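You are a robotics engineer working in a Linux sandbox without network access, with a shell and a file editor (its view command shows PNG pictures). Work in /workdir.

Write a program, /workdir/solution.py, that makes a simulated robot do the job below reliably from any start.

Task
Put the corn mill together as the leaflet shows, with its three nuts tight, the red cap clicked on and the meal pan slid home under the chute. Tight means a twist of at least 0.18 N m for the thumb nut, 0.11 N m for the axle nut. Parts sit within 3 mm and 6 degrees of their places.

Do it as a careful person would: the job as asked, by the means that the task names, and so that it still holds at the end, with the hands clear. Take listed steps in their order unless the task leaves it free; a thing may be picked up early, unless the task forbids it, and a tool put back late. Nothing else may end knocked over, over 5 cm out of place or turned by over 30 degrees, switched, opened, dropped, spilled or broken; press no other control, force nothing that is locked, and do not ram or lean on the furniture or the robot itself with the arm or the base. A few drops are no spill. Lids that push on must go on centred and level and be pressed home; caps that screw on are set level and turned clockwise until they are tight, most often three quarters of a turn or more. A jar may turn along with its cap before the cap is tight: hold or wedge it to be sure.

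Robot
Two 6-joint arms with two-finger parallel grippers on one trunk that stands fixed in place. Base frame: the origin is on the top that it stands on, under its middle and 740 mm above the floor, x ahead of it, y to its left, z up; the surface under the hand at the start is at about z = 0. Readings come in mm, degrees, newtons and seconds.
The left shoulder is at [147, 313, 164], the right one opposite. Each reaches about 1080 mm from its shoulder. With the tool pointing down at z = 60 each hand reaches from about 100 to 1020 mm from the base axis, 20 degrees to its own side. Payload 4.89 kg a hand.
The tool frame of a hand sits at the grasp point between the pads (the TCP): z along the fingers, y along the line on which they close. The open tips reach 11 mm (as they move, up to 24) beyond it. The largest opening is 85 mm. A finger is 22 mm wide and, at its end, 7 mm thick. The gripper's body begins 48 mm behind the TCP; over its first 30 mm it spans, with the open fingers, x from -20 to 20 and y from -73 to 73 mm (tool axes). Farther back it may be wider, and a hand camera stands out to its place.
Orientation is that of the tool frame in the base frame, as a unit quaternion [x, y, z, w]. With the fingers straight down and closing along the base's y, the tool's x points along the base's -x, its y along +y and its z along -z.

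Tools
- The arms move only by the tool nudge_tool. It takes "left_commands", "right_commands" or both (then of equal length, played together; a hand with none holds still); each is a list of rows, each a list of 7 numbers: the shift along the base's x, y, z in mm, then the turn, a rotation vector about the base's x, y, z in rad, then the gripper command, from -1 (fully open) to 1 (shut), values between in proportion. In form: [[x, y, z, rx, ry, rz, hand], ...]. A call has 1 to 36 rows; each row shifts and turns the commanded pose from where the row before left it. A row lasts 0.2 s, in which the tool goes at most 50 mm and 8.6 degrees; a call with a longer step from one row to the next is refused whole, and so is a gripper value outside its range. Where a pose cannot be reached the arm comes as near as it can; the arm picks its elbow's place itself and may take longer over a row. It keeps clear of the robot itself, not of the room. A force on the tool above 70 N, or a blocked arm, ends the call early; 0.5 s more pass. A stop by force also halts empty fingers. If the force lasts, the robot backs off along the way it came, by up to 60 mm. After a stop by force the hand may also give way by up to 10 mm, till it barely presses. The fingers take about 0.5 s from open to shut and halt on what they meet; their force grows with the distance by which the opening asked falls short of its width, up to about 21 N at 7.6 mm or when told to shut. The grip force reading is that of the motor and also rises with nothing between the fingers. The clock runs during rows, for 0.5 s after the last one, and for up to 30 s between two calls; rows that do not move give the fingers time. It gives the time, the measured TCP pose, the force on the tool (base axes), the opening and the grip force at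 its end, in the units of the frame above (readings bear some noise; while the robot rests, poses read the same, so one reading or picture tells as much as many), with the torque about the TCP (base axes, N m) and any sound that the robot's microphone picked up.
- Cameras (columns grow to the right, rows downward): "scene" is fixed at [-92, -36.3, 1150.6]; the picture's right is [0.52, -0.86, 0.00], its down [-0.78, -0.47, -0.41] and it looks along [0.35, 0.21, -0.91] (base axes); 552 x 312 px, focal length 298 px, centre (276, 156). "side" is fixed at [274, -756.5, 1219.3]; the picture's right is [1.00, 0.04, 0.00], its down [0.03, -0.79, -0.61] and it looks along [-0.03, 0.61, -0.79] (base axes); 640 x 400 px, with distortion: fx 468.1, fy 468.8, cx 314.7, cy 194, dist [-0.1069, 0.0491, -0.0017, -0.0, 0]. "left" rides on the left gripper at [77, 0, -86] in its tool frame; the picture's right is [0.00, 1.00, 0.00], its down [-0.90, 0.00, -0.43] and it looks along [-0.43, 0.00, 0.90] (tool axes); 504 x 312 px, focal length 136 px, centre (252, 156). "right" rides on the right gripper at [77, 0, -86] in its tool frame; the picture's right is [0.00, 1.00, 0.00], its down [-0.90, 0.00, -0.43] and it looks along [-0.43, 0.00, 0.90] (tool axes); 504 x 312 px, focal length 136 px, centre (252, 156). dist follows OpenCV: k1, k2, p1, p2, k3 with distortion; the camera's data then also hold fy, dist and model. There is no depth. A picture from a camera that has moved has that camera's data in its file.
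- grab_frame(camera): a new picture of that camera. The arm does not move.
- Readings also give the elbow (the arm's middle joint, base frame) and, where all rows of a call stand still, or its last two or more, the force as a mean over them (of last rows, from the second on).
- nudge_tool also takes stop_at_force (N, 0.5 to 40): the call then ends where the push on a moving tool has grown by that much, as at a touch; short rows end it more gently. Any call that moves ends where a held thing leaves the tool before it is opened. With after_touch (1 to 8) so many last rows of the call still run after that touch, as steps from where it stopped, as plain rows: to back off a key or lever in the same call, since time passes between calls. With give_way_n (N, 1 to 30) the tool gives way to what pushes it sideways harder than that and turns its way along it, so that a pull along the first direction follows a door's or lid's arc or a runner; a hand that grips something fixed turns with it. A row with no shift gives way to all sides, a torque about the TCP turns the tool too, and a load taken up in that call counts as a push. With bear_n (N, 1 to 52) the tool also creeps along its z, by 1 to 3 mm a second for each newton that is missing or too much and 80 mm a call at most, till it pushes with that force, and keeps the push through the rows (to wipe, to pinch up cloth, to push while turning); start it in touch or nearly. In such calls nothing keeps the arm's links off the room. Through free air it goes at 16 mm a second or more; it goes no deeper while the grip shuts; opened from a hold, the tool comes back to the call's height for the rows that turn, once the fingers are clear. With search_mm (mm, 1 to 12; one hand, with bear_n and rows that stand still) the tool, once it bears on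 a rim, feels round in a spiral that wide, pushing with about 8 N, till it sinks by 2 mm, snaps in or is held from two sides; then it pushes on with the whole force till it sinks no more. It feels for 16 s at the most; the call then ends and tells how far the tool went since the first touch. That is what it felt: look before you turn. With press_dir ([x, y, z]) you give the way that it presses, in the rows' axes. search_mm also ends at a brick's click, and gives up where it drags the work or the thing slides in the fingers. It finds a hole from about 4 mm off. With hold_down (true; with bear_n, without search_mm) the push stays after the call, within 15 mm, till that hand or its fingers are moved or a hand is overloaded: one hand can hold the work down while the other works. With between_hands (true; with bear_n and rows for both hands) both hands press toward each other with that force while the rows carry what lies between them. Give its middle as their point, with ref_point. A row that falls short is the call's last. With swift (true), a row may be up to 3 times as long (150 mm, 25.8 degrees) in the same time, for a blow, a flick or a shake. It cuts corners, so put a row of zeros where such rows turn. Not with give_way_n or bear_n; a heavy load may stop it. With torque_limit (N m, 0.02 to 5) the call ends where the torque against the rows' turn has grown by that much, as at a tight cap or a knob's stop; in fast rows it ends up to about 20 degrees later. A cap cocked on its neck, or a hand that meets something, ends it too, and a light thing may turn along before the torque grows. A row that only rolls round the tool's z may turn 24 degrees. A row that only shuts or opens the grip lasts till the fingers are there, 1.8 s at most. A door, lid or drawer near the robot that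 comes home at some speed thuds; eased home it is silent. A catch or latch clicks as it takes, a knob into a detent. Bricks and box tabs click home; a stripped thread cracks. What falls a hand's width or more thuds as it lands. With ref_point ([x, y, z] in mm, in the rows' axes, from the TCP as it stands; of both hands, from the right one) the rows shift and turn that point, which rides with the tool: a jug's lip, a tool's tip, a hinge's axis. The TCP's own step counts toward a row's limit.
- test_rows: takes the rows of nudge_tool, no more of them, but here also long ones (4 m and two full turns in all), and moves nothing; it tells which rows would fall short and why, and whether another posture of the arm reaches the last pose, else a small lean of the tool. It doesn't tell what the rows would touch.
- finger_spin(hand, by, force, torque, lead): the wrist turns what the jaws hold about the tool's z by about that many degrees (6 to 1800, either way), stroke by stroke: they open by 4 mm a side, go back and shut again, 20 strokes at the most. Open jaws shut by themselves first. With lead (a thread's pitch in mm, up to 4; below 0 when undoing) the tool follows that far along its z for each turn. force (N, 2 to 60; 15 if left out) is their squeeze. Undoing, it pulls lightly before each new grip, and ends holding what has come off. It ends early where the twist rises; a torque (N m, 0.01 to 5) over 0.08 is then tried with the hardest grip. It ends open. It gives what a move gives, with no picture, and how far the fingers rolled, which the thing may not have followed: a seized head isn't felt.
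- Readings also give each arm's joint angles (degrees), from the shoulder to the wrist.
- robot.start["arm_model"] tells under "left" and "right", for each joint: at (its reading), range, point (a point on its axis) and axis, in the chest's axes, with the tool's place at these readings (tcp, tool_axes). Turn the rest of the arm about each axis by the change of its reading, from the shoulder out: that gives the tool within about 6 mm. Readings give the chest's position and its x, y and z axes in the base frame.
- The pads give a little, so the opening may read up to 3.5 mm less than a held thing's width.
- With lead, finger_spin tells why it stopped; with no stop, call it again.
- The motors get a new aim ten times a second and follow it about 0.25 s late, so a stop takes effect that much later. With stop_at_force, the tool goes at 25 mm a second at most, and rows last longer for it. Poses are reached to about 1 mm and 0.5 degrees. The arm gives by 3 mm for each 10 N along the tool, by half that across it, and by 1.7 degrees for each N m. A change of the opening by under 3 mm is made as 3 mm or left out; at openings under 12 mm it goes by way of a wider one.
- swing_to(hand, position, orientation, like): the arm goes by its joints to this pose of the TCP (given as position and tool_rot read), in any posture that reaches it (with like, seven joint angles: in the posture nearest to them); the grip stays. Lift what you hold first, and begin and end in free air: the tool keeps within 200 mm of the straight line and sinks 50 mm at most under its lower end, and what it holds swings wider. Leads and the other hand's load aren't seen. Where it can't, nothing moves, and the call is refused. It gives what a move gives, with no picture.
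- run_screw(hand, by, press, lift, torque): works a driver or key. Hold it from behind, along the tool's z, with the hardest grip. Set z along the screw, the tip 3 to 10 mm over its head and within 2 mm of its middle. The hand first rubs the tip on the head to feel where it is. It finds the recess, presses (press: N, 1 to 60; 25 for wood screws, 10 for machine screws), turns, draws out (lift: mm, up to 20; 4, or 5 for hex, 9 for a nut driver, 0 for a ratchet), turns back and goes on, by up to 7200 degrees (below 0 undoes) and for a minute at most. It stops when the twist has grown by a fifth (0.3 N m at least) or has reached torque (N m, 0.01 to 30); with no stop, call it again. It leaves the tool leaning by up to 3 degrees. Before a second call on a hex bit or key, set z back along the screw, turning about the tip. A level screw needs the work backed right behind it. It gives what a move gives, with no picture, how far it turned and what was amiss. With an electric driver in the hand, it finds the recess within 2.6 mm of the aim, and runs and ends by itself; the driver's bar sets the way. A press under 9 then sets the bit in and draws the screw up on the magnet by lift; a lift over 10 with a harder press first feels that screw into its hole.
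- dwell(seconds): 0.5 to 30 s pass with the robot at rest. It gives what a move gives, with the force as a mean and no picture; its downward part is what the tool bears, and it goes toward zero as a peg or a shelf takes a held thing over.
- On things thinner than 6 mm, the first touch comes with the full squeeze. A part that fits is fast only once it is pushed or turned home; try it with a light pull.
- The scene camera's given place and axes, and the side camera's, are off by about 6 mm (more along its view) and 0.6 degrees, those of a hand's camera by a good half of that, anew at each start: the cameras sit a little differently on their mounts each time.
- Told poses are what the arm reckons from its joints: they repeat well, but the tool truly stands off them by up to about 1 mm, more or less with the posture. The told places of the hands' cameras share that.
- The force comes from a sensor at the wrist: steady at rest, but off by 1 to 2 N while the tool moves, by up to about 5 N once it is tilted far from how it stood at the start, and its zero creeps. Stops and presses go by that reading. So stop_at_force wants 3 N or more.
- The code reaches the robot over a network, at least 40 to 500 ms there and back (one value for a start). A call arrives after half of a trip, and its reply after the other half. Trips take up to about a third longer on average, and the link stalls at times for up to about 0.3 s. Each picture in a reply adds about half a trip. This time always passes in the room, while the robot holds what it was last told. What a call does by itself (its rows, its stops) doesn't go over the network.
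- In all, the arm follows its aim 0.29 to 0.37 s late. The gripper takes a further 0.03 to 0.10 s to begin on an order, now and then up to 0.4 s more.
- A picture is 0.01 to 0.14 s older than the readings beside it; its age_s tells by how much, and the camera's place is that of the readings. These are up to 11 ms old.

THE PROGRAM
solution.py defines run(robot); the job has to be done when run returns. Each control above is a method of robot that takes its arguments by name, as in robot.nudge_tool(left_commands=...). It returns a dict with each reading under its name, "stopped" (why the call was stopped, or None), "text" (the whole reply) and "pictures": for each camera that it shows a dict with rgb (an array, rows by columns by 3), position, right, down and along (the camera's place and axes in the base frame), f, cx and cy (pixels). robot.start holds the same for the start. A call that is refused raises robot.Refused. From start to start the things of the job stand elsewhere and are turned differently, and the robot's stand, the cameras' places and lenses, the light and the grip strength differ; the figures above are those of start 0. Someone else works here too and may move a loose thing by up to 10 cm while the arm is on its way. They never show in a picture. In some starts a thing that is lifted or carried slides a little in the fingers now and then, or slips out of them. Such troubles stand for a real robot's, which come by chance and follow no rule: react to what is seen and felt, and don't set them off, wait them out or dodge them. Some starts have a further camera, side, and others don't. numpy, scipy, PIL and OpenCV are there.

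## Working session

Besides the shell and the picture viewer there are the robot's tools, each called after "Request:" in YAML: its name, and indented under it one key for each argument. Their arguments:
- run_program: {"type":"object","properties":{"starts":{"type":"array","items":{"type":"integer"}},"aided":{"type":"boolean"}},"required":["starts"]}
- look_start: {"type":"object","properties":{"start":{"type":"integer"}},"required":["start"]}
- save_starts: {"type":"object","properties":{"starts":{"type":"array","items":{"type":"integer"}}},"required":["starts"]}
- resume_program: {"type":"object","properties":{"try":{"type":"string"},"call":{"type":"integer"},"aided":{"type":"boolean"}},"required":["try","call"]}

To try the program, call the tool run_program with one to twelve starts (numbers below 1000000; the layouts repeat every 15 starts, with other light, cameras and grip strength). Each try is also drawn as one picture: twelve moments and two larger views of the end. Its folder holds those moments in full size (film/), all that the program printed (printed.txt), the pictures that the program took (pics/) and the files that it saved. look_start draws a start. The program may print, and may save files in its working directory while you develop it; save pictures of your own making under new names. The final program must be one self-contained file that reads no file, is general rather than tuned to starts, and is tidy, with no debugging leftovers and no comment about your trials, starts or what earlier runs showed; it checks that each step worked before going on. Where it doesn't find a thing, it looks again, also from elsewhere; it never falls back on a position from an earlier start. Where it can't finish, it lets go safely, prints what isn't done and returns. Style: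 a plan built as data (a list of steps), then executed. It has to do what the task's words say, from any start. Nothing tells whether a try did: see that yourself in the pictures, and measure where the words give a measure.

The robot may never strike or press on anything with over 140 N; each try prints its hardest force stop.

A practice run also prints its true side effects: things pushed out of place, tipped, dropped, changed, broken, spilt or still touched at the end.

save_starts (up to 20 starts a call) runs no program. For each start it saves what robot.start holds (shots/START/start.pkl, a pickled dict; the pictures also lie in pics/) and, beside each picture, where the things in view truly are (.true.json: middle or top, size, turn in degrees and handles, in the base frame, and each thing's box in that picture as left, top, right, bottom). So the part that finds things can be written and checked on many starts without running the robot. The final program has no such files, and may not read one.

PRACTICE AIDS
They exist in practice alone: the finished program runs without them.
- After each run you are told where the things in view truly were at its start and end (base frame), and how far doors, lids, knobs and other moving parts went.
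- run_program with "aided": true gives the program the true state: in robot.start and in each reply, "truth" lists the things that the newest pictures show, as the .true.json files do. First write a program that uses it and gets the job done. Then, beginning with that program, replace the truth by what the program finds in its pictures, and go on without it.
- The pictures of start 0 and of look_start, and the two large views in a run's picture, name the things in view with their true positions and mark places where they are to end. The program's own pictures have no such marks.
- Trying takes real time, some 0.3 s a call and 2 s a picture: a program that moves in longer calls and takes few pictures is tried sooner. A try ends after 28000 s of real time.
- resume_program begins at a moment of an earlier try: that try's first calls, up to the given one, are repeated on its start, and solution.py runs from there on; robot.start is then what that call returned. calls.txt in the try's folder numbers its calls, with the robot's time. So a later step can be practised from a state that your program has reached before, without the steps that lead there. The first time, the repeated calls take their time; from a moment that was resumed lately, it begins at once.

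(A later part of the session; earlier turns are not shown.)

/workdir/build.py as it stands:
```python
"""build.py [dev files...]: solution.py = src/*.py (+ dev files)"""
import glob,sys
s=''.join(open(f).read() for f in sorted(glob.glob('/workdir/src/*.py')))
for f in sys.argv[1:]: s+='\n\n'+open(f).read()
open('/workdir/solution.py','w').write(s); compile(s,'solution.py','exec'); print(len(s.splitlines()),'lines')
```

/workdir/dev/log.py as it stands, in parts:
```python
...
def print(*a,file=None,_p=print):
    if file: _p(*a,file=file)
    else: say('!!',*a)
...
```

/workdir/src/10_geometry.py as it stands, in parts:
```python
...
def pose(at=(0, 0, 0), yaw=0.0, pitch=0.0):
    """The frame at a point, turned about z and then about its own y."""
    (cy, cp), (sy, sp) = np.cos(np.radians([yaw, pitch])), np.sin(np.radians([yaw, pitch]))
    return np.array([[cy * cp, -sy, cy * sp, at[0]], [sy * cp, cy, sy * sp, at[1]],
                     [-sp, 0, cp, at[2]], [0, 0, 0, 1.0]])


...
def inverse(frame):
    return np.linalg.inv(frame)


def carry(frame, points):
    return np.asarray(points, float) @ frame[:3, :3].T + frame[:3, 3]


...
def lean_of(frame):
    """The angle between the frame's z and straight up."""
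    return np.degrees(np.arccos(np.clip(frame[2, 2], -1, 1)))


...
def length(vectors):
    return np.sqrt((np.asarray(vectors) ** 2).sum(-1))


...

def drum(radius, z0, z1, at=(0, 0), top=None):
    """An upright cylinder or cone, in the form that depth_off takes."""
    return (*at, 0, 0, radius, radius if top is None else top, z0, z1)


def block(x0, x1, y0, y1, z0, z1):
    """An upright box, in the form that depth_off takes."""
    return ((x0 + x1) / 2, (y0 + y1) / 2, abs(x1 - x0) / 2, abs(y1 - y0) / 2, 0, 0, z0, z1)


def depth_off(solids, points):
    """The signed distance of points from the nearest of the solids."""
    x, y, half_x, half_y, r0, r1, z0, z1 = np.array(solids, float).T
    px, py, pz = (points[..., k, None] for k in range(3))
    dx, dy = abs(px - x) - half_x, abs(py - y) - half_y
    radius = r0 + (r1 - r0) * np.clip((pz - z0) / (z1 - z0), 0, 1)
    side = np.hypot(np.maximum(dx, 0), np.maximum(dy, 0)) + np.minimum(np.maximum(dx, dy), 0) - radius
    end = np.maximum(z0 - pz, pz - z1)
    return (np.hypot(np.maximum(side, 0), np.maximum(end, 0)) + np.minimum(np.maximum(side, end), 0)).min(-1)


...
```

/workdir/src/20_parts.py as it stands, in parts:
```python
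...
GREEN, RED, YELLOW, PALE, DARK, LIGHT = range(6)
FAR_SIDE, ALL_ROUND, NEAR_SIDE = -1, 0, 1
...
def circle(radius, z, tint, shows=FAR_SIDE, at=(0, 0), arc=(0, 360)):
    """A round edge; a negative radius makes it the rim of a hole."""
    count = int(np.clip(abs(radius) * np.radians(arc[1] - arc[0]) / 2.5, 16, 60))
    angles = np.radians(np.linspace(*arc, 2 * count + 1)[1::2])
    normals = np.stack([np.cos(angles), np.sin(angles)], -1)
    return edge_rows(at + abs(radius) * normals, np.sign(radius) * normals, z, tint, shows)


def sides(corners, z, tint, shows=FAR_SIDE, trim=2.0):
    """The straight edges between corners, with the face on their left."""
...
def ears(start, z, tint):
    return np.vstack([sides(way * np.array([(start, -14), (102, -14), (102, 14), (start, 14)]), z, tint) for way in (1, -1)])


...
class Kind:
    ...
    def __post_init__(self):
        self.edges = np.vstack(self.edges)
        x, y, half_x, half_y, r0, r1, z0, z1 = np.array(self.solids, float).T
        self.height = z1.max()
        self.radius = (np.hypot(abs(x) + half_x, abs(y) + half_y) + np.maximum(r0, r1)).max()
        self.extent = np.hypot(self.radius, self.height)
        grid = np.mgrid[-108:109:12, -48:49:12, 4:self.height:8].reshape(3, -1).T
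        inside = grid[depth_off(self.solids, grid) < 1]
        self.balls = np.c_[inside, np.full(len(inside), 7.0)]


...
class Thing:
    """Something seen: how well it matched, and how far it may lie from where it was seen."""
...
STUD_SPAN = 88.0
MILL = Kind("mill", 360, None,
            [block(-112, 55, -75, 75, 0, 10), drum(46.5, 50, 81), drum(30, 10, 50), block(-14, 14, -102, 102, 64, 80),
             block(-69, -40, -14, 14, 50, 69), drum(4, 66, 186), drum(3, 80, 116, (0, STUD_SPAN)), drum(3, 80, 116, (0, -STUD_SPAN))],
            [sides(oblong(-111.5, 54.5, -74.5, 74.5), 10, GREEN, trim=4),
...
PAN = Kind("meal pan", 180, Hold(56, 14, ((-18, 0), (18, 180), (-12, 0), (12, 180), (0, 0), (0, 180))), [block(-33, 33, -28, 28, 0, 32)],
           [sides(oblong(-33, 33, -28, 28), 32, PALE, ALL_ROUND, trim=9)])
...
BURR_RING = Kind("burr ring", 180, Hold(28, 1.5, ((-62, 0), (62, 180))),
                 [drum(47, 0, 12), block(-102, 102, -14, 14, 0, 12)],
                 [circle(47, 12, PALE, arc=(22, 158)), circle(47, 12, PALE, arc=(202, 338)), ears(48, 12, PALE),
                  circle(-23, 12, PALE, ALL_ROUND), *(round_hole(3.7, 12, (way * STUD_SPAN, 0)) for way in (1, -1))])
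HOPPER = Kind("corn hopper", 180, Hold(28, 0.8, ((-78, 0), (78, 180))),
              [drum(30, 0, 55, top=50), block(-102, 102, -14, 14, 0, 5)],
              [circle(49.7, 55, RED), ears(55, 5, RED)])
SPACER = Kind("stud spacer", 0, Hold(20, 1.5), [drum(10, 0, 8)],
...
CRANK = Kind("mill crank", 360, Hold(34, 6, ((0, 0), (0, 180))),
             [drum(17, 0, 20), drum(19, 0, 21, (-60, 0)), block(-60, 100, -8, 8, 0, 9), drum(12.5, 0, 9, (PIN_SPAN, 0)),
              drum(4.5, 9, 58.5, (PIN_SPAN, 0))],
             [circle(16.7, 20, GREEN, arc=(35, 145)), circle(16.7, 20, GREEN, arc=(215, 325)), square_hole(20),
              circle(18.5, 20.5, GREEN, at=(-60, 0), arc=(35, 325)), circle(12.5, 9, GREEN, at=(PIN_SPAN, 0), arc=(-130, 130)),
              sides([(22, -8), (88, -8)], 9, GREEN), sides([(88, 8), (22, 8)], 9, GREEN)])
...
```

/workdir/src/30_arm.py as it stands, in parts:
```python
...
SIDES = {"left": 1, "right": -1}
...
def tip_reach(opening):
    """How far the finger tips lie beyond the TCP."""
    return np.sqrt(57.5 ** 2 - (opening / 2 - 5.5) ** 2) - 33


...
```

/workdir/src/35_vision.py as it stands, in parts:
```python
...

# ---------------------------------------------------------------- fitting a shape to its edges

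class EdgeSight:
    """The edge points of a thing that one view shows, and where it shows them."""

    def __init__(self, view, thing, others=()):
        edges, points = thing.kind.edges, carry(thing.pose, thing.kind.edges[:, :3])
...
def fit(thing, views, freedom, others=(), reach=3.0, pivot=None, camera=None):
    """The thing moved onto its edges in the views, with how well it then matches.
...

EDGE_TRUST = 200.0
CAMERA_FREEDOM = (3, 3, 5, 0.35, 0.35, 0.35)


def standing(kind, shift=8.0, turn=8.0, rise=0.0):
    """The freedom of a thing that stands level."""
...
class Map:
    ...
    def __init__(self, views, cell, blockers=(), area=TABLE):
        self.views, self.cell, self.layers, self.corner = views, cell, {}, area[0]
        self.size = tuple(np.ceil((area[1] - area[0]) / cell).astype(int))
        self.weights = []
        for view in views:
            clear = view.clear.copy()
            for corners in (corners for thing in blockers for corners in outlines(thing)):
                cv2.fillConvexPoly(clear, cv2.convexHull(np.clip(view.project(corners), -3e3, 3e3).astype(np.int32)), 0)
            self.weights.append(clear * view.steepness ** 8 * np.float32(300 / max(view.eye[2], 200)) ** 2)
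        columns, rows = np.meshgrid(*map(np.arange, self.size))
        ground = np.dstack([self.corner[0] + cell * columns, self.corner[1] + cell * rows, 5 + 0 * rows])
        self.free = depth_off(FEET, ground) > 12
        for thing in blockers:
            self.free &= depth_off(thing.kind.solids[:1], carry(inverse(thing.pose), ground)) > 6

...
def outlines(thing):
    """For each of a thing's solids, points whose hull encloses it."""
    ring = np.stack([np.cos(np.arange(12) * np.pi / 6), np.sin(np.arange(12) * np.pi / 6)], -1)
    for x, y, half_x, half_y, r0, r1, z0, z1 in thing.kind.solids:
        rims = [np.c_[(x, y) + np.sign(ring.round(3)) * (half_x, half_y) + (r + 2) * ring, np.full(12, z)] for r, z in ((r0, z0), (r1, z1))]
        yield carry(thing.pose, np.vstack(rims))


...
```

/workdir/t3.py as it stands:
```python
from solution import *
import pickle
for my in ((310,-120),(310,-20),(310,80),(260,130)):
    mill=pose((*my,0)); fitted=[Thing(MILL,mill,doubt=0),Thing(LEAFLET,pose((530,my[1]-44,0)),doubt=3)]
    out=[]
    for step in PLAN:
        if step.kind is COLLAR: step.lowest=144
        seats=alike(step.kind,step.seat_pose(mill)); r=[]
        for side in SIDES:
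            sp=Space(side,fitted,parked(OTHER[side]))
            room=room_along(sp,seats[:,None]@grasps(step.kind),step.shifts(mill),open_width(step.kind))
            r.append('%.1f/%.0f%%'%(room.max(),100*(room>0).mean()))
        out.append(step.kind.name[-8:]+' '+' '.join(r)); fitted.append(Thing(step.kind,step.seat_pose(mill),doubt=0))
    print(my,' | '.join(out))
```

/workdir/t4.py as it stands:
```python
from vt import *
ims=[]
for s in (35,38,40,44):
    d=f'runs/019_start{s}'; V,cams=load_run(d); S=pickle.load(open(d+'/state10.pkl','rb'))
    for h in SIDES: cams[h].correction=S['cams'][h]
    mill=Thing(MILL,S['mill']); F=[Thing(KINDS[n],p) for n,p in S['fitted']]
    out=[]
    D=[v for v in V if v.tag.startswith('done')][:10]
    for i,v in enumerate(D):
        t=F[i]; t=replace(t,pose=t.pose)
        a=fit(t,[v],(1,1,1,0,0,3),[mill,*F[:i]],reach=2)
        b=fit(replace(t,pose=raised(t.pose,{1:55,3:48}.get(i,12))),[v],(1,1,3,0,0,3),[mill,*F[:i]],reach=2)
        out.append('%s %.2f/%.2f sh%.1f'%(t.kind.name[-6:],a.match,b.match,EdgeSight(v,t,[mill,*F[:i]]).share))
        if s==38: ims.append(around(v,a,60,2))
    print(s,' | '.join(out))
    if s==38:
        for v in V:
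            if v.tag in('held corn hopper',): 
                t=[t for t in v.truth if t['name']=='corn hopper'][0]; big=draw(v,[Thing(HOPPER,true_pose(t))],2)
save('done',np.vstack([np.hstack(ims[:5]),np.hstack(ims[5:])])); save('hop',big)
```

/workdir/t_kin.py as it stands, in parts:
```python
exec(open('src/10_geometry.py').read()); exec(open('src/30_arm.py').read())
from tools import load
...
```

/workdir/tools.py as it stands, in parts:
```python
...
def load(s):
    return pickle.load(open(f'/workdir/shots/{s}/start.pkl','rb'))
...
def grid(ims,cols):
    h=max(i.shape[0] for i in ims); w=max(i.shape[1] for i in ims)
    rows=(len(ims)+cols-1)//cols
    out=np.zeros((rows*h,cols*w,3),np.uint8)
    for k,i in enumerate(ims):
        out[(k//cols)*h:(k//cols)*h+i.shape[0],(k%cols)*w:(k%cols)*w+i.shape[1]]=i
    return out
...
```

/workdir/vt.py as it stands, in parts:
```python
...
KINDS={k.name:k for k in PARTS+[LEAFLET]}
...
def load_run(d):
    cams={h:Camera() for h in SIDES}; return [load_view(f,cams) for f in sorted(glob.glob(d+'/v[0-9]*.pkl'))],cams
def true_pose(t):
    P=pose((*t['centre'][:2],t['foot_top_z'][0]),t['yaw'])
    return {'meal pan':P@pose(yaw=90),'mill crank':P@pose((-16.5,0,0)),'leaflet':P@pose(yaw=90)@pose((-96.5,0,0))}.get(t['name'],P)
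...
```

View /workdir/v/done.png

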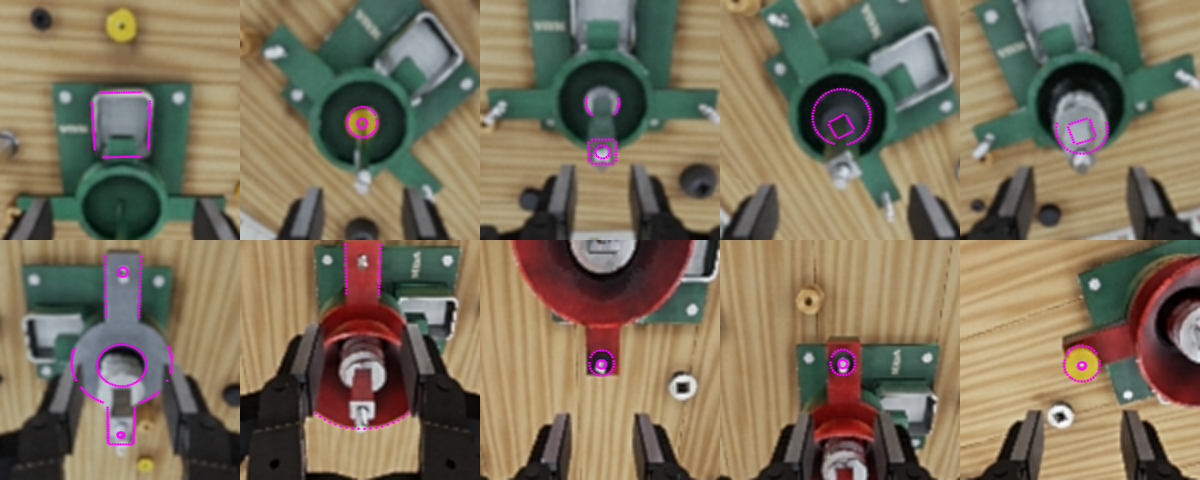

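View /workdir/v/hop.png

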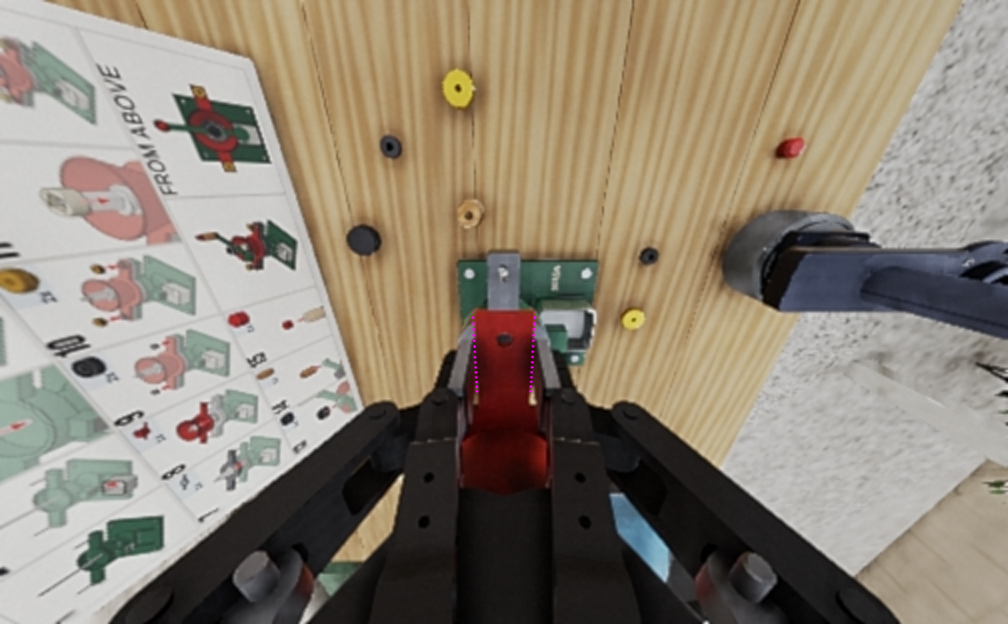

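```bash
cd /workdir; cp -r src src_ctx3; python - <<'EOF'
import re
def sub(f,a,b,n=1):
    s=open(f).read(); assert s.count(a)>=1,(f,a); open(f,'w').write(s.replace(a,b) if n==0 else s.replace(a,b,n))
g='src/10_geometry.py'
sub(g,'''def drum(radius, z0, z1, at=(0, 0), top=None):
    """An upright cylinder or cone, in the form that depth_off takes."""
    return (*at, 0, 0, radius, radius if top is None else top, z0, z1)
''','''def drum(radius, z0, z1, at=(0, 0), top=None, wall=np.inf):
    """An upright cylinder, cone or tube, in the form that depth_off takes."""
    return (*at, 0, 0, radius, radius if top is None else top, z0, z1, wall)
''')
sub(g,"0, 0, z0, z1)\n\n\ndef depth_off","0, 0, z0, z1, np.inf)\n\n\ndef depth_off")
sub(g,"x, y, half_x, half_y, r0, r1, z0, z1 = np.array(solids, float).T","x, y, half_x, half_y, r0, r1, z0, z1, wall = np.array(solids, float).T")
sub(g,"    end = np.maximum(z0 - pz, pz - z1)\n","    side, end = np.maximum(side, -side - wall), np.maximum(z0 - pz, pz - z1)\n")
p='src/20_parts.py'
sub(p,"x, y, half_x, half_y, r0, r1, z0, z1 = np.array(self.solids, float).T","x, y, half_x, half_y, r0, r1, _, z1, _ = np.array(self.solids, float).T")
sub(p,"inside = grid[depth_off(self.solids, grid) < 1]","inside = grid[depth_off([(*solid[:-1], np.inf) for solid in self.solids], grid) < 1]")
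sub(p,'''[block(-112, 55, -75, 75, 0, 10), drum(46.5, 50, 81), drum(30, 10, 50), block(-14, 14, -102, 102, 64, 80),
             block(-69, -40, -14, 14, 50, 69), drum(4, 66, 186), drum(3, 80, 116, (0, STUD_SPAN)), drum(3, 80, 116, (0, -STUD_SPAN))],''',
'''[block(-112, 55, -75, 75, 0, 10), drum(30, 10, 50), drum(46.5, 50, 63), drum(46.5, 63, 81, wall=7),
             block(-69, -40, -14, 14, 50, 69), drum(4, 63, 186), *(block(-14, 14, way * 42, way * 102, 64, 80) for way in (1, -1)),
             *(drum(3, 80, 116, (0, way * STUD_SPAN)) for way in (1, -1))],''')
sub(p,'''[drum(30, 0, 55, top=50), block(-102, 102, -14, 14, 0, 5)],
              [circle(49.7, 55, RED), ears(55, 5, RED)])''','''[drum(30, 0, 25, top=39), drum(39, 25, 55, top=50, wall=4), block(-102, 102, -14, 14, 0, 5)],
              [circle(49.7, 55, RED), ears(55, 5, RED),
               *(sides([(way * 102, -way * 14), (way * 102, way * 14)], 0.5, RED, NEAR_SIDE) for way in (1, -1))])''')
v='src/35_vision.py'
sub(v,"for x, y, half_x, half_y, r0, r1, z0, z1 in thing.kind.solids:","for x, y, half_x, half_y, r0, r1, z0, z1, _ in thing.kind.solids:")
sub(v,'''EDGE_TRUST = 200.0
CAMERA_FREEDOM = (3, 3, 5, 0.35, 0.35, 0.35)


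''','')
sub(v,'''# ---------------------------------------------------------------- fitting a shape to its edges
''','''# ---------------------------------------------------------------- fitting a shape to its edges

EDGE_TRUST = 200.0
CAMERA_FREEDOM = (3, 3, 5, 0.35, 0.35, 0.35)

''')
sub(v,"self.free &= depth_off(thing.kind.solids[:1], carry(inverse(thing.pose), ground)) > 6","self.free &= depth_off(thing.kind.solids[:1], carry(inverse(thing.pose), ground)) > 6")
EOF
python build.py; sed -i 's/        if step.kind is COLLAR: step.lowest=144//' t3.py; python t3.py | cut -c1-20,330-; python t4.py; cat > t5.py <<'EOF'
from vt import *
for s in (35,38,40,44):
    d=f'runs/019_start{s}'; V,cams=load_run(d); S=pickle.load(open(d+'/state10.pkl','rb'))
    for h in SIDES: cams[h].correction=S['cams'][h]
    out=[]
    for v in V:
        if v.tag.startswith('held'):
            k=KINDS[v.tag[5:]]; T=[t for t in v.truth if t['name']==k.name]
            if not T: continue
            t=min(T,key=lambda t:length(np.array(t['centre'])-v.tool[:3,3])); P=true_pose(t)
            if k in (HOPPER,BURR_RING,CRANK,PAN): 
                pads=v.tool@pose((0,0,tip_reach(k.hold.width)-4))
                r=fit(Thing(k,P),[v],(.3,.2,2.5,0,3,.3),reach=5,pivot=pads); out.append('%s %.2f dz %.1f tilt %.1f'%(k.name[-6:],r.match,r.pose[2,3]-P[2,3],lean_of(r.pose)))
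    print(s,' | '.join(out))
EOF
python t5.py
```

```text
1569 lines
(310, -120) meal panar 10.1/92% 10.1/96% | ll crank 14.1/100% 14.1/100% | axle nut 13.4/92% 13.4/96% | ank grip 16.5/96% 16.5/92% | grip cap 8.3/96% 8.3/92%
(310, -20) meal pan r 10.1/96% 10.1/96% | ll crank 14.1/100% 14.1/100% | axle nut 13.4/96% 13.4/96% | ank grip 16.5/92% 16.5/96% | grip cap 8.3/92% 8.3/96%
(310, 80) meal pan 1 10.1/92% 10.1/96% | ll crank 14.1/100% 14.1/100% | axle nut 13.4/92% 13.4/96% | ank grip 16.5/96% 16.5/96% | grip cap 8.3/96% 8.3/96%
(260, 130) meal pan r 10.1/96% 10.1/96% | ll crank 14.1/100% 14.1/100% | axle nut 13.4/96% 13.4/96% | ank grip 16.5/96% 16.5/96% | grip cap 8.3/96% 8.3/96%
35 al pan 0.50/0.34 sh0.8 | t ring 0.63/0.03 sh0.5 | sleeve 0.53/0.27 sh0.6 | e burr 0.11/0.06 sh0.8 | d worm 0.45/0.15 sh0.4 | r ring 0.64/0.41 sh0.7 | hopper 0.53/0.46 sh0.5 | spacer 0.25/0.33 sh0.6 | spacer 0.13/0.04 sh0.6 | mb nut 0.71/0.59 sh0.6
38 al pan 0.42/0.31 sh0.8 | t ring 0.58/0.02 sh0.5 | sleeve 0.30/0.22 sh0.6 | e burr 0.04/0.07 sh0.7 | d worm 0.31/0.12 sh0.5 | r ring 0.54/0.56 sh0.7 | hopper 0.65/0.35 sh0.5 | spacer 0.36/0.06 sh0.6 | spacer 0.20/0.14 sh0.6 | mb nut 0.57/0.35 sh0.6
40 al pan 0.65/0.48 sh0.8 | t ring 0.45/0.04 sh0.5 | sleeve 0.61/0.32 sh0.6 | e burr 0.10/0.07 sh0.7 | d worm 0.51/0.28 sh0.5 | r ring 0.60/0.46 sh0.7 | hopper 0.63/0.44 sh0.5 | spacer 0.24/0.27 sh0.6 | spacer 0.17/0.12 sh0.6 | mb nut 0.59/0.46 sh0.6
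44 al pan 0.65/0.46 sh0.8 | t ring 0.48/0.02 sh0.5 | sleeve 0.58/0.24 sh0.6 | e burr 0.19/0.07 sh0.7 | d worm 0.37/0.27 sh0.5 | r ring 0.62/0.35 sh0.6 | hopper 0.62/0.46 sh0.5 | spacer 0.13/0.06 sh0.6 | spacer 0.10/0.15 sh0.6 | mb nut 0.66/0.21 sh0.6
35 al pan 0.39 dz 2.2 tilt 0.1 | r ring 0.33 dz 0.6 tilt 0.5 | hopper 0.19 dz 0.1 tilt 1.0 |  crank 0.26 dz -0.3 tilt 0.6 |  crank 0.27 dz 0.9 tilt 1.4 |  crank 0.27 dz -0.0 tilt 0.2 |  crank 0.27 dz -0.2 tilt 1.6
38 al pan 0.51 dz 2.0 tilt 0.5 | al pan 0.68 dz 2.2 tilt 0.7 | al pan 0.48 dz 2.5 tilt 1.0 | al pan 0.51 dz 2.5 tilt 0.4 | al pan 0.49 dz 1.0 tilt 1.8 | al pan 0.50 dz 2.1 tilt 0.2 | al pan 0.50 dz 1.2 tilt 3.2 | al pan 0.45 dz 0.8 tilt 2.9 | al pan 0.47 dz 0.9 tilt 2.0 | al pan 0.51 dz 1.9 tilt 0.4 | al pan 0.52 dz 1.6 tilt 1.5 | al pan 0.54 dz 2.0 tilt 0.3 | al pan 0.42 dz 0.7 tilt 0.4 | r ring 0.34 dz 1.9 tilt 0.7 | hopper 0.25 dz 0.0 tilt 0.3 |  crank 0.31 dz -0.3 tilt 0.6 |  crank 0.31 dz -0.6 tilt 0.2 |  crank 0.32 dz -0.6 tilt 0.1 |  crank 0.32 dz -0.4 tilt 0.3
40 al pan 0.54 dz 1.4 tilt 1.0 | r ring 0.40 dz 1.5 tilt 0.4 | hopper 0.23 dz 1.2 tilt 2.0
44 al pan 0.58 dz -0.1 tilt 0.1 | r ring 0.42 dz 2.5 tilt 0.5 | hopper 0.17 dz -0.3 tilt 2.7 |  crank 0.31 dz 0.1 tilt 1.6 |  crank 0.35 dz -0.0 tilt 0.3 |  crank 0.37 dz -0.2 tilt 0.8
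```

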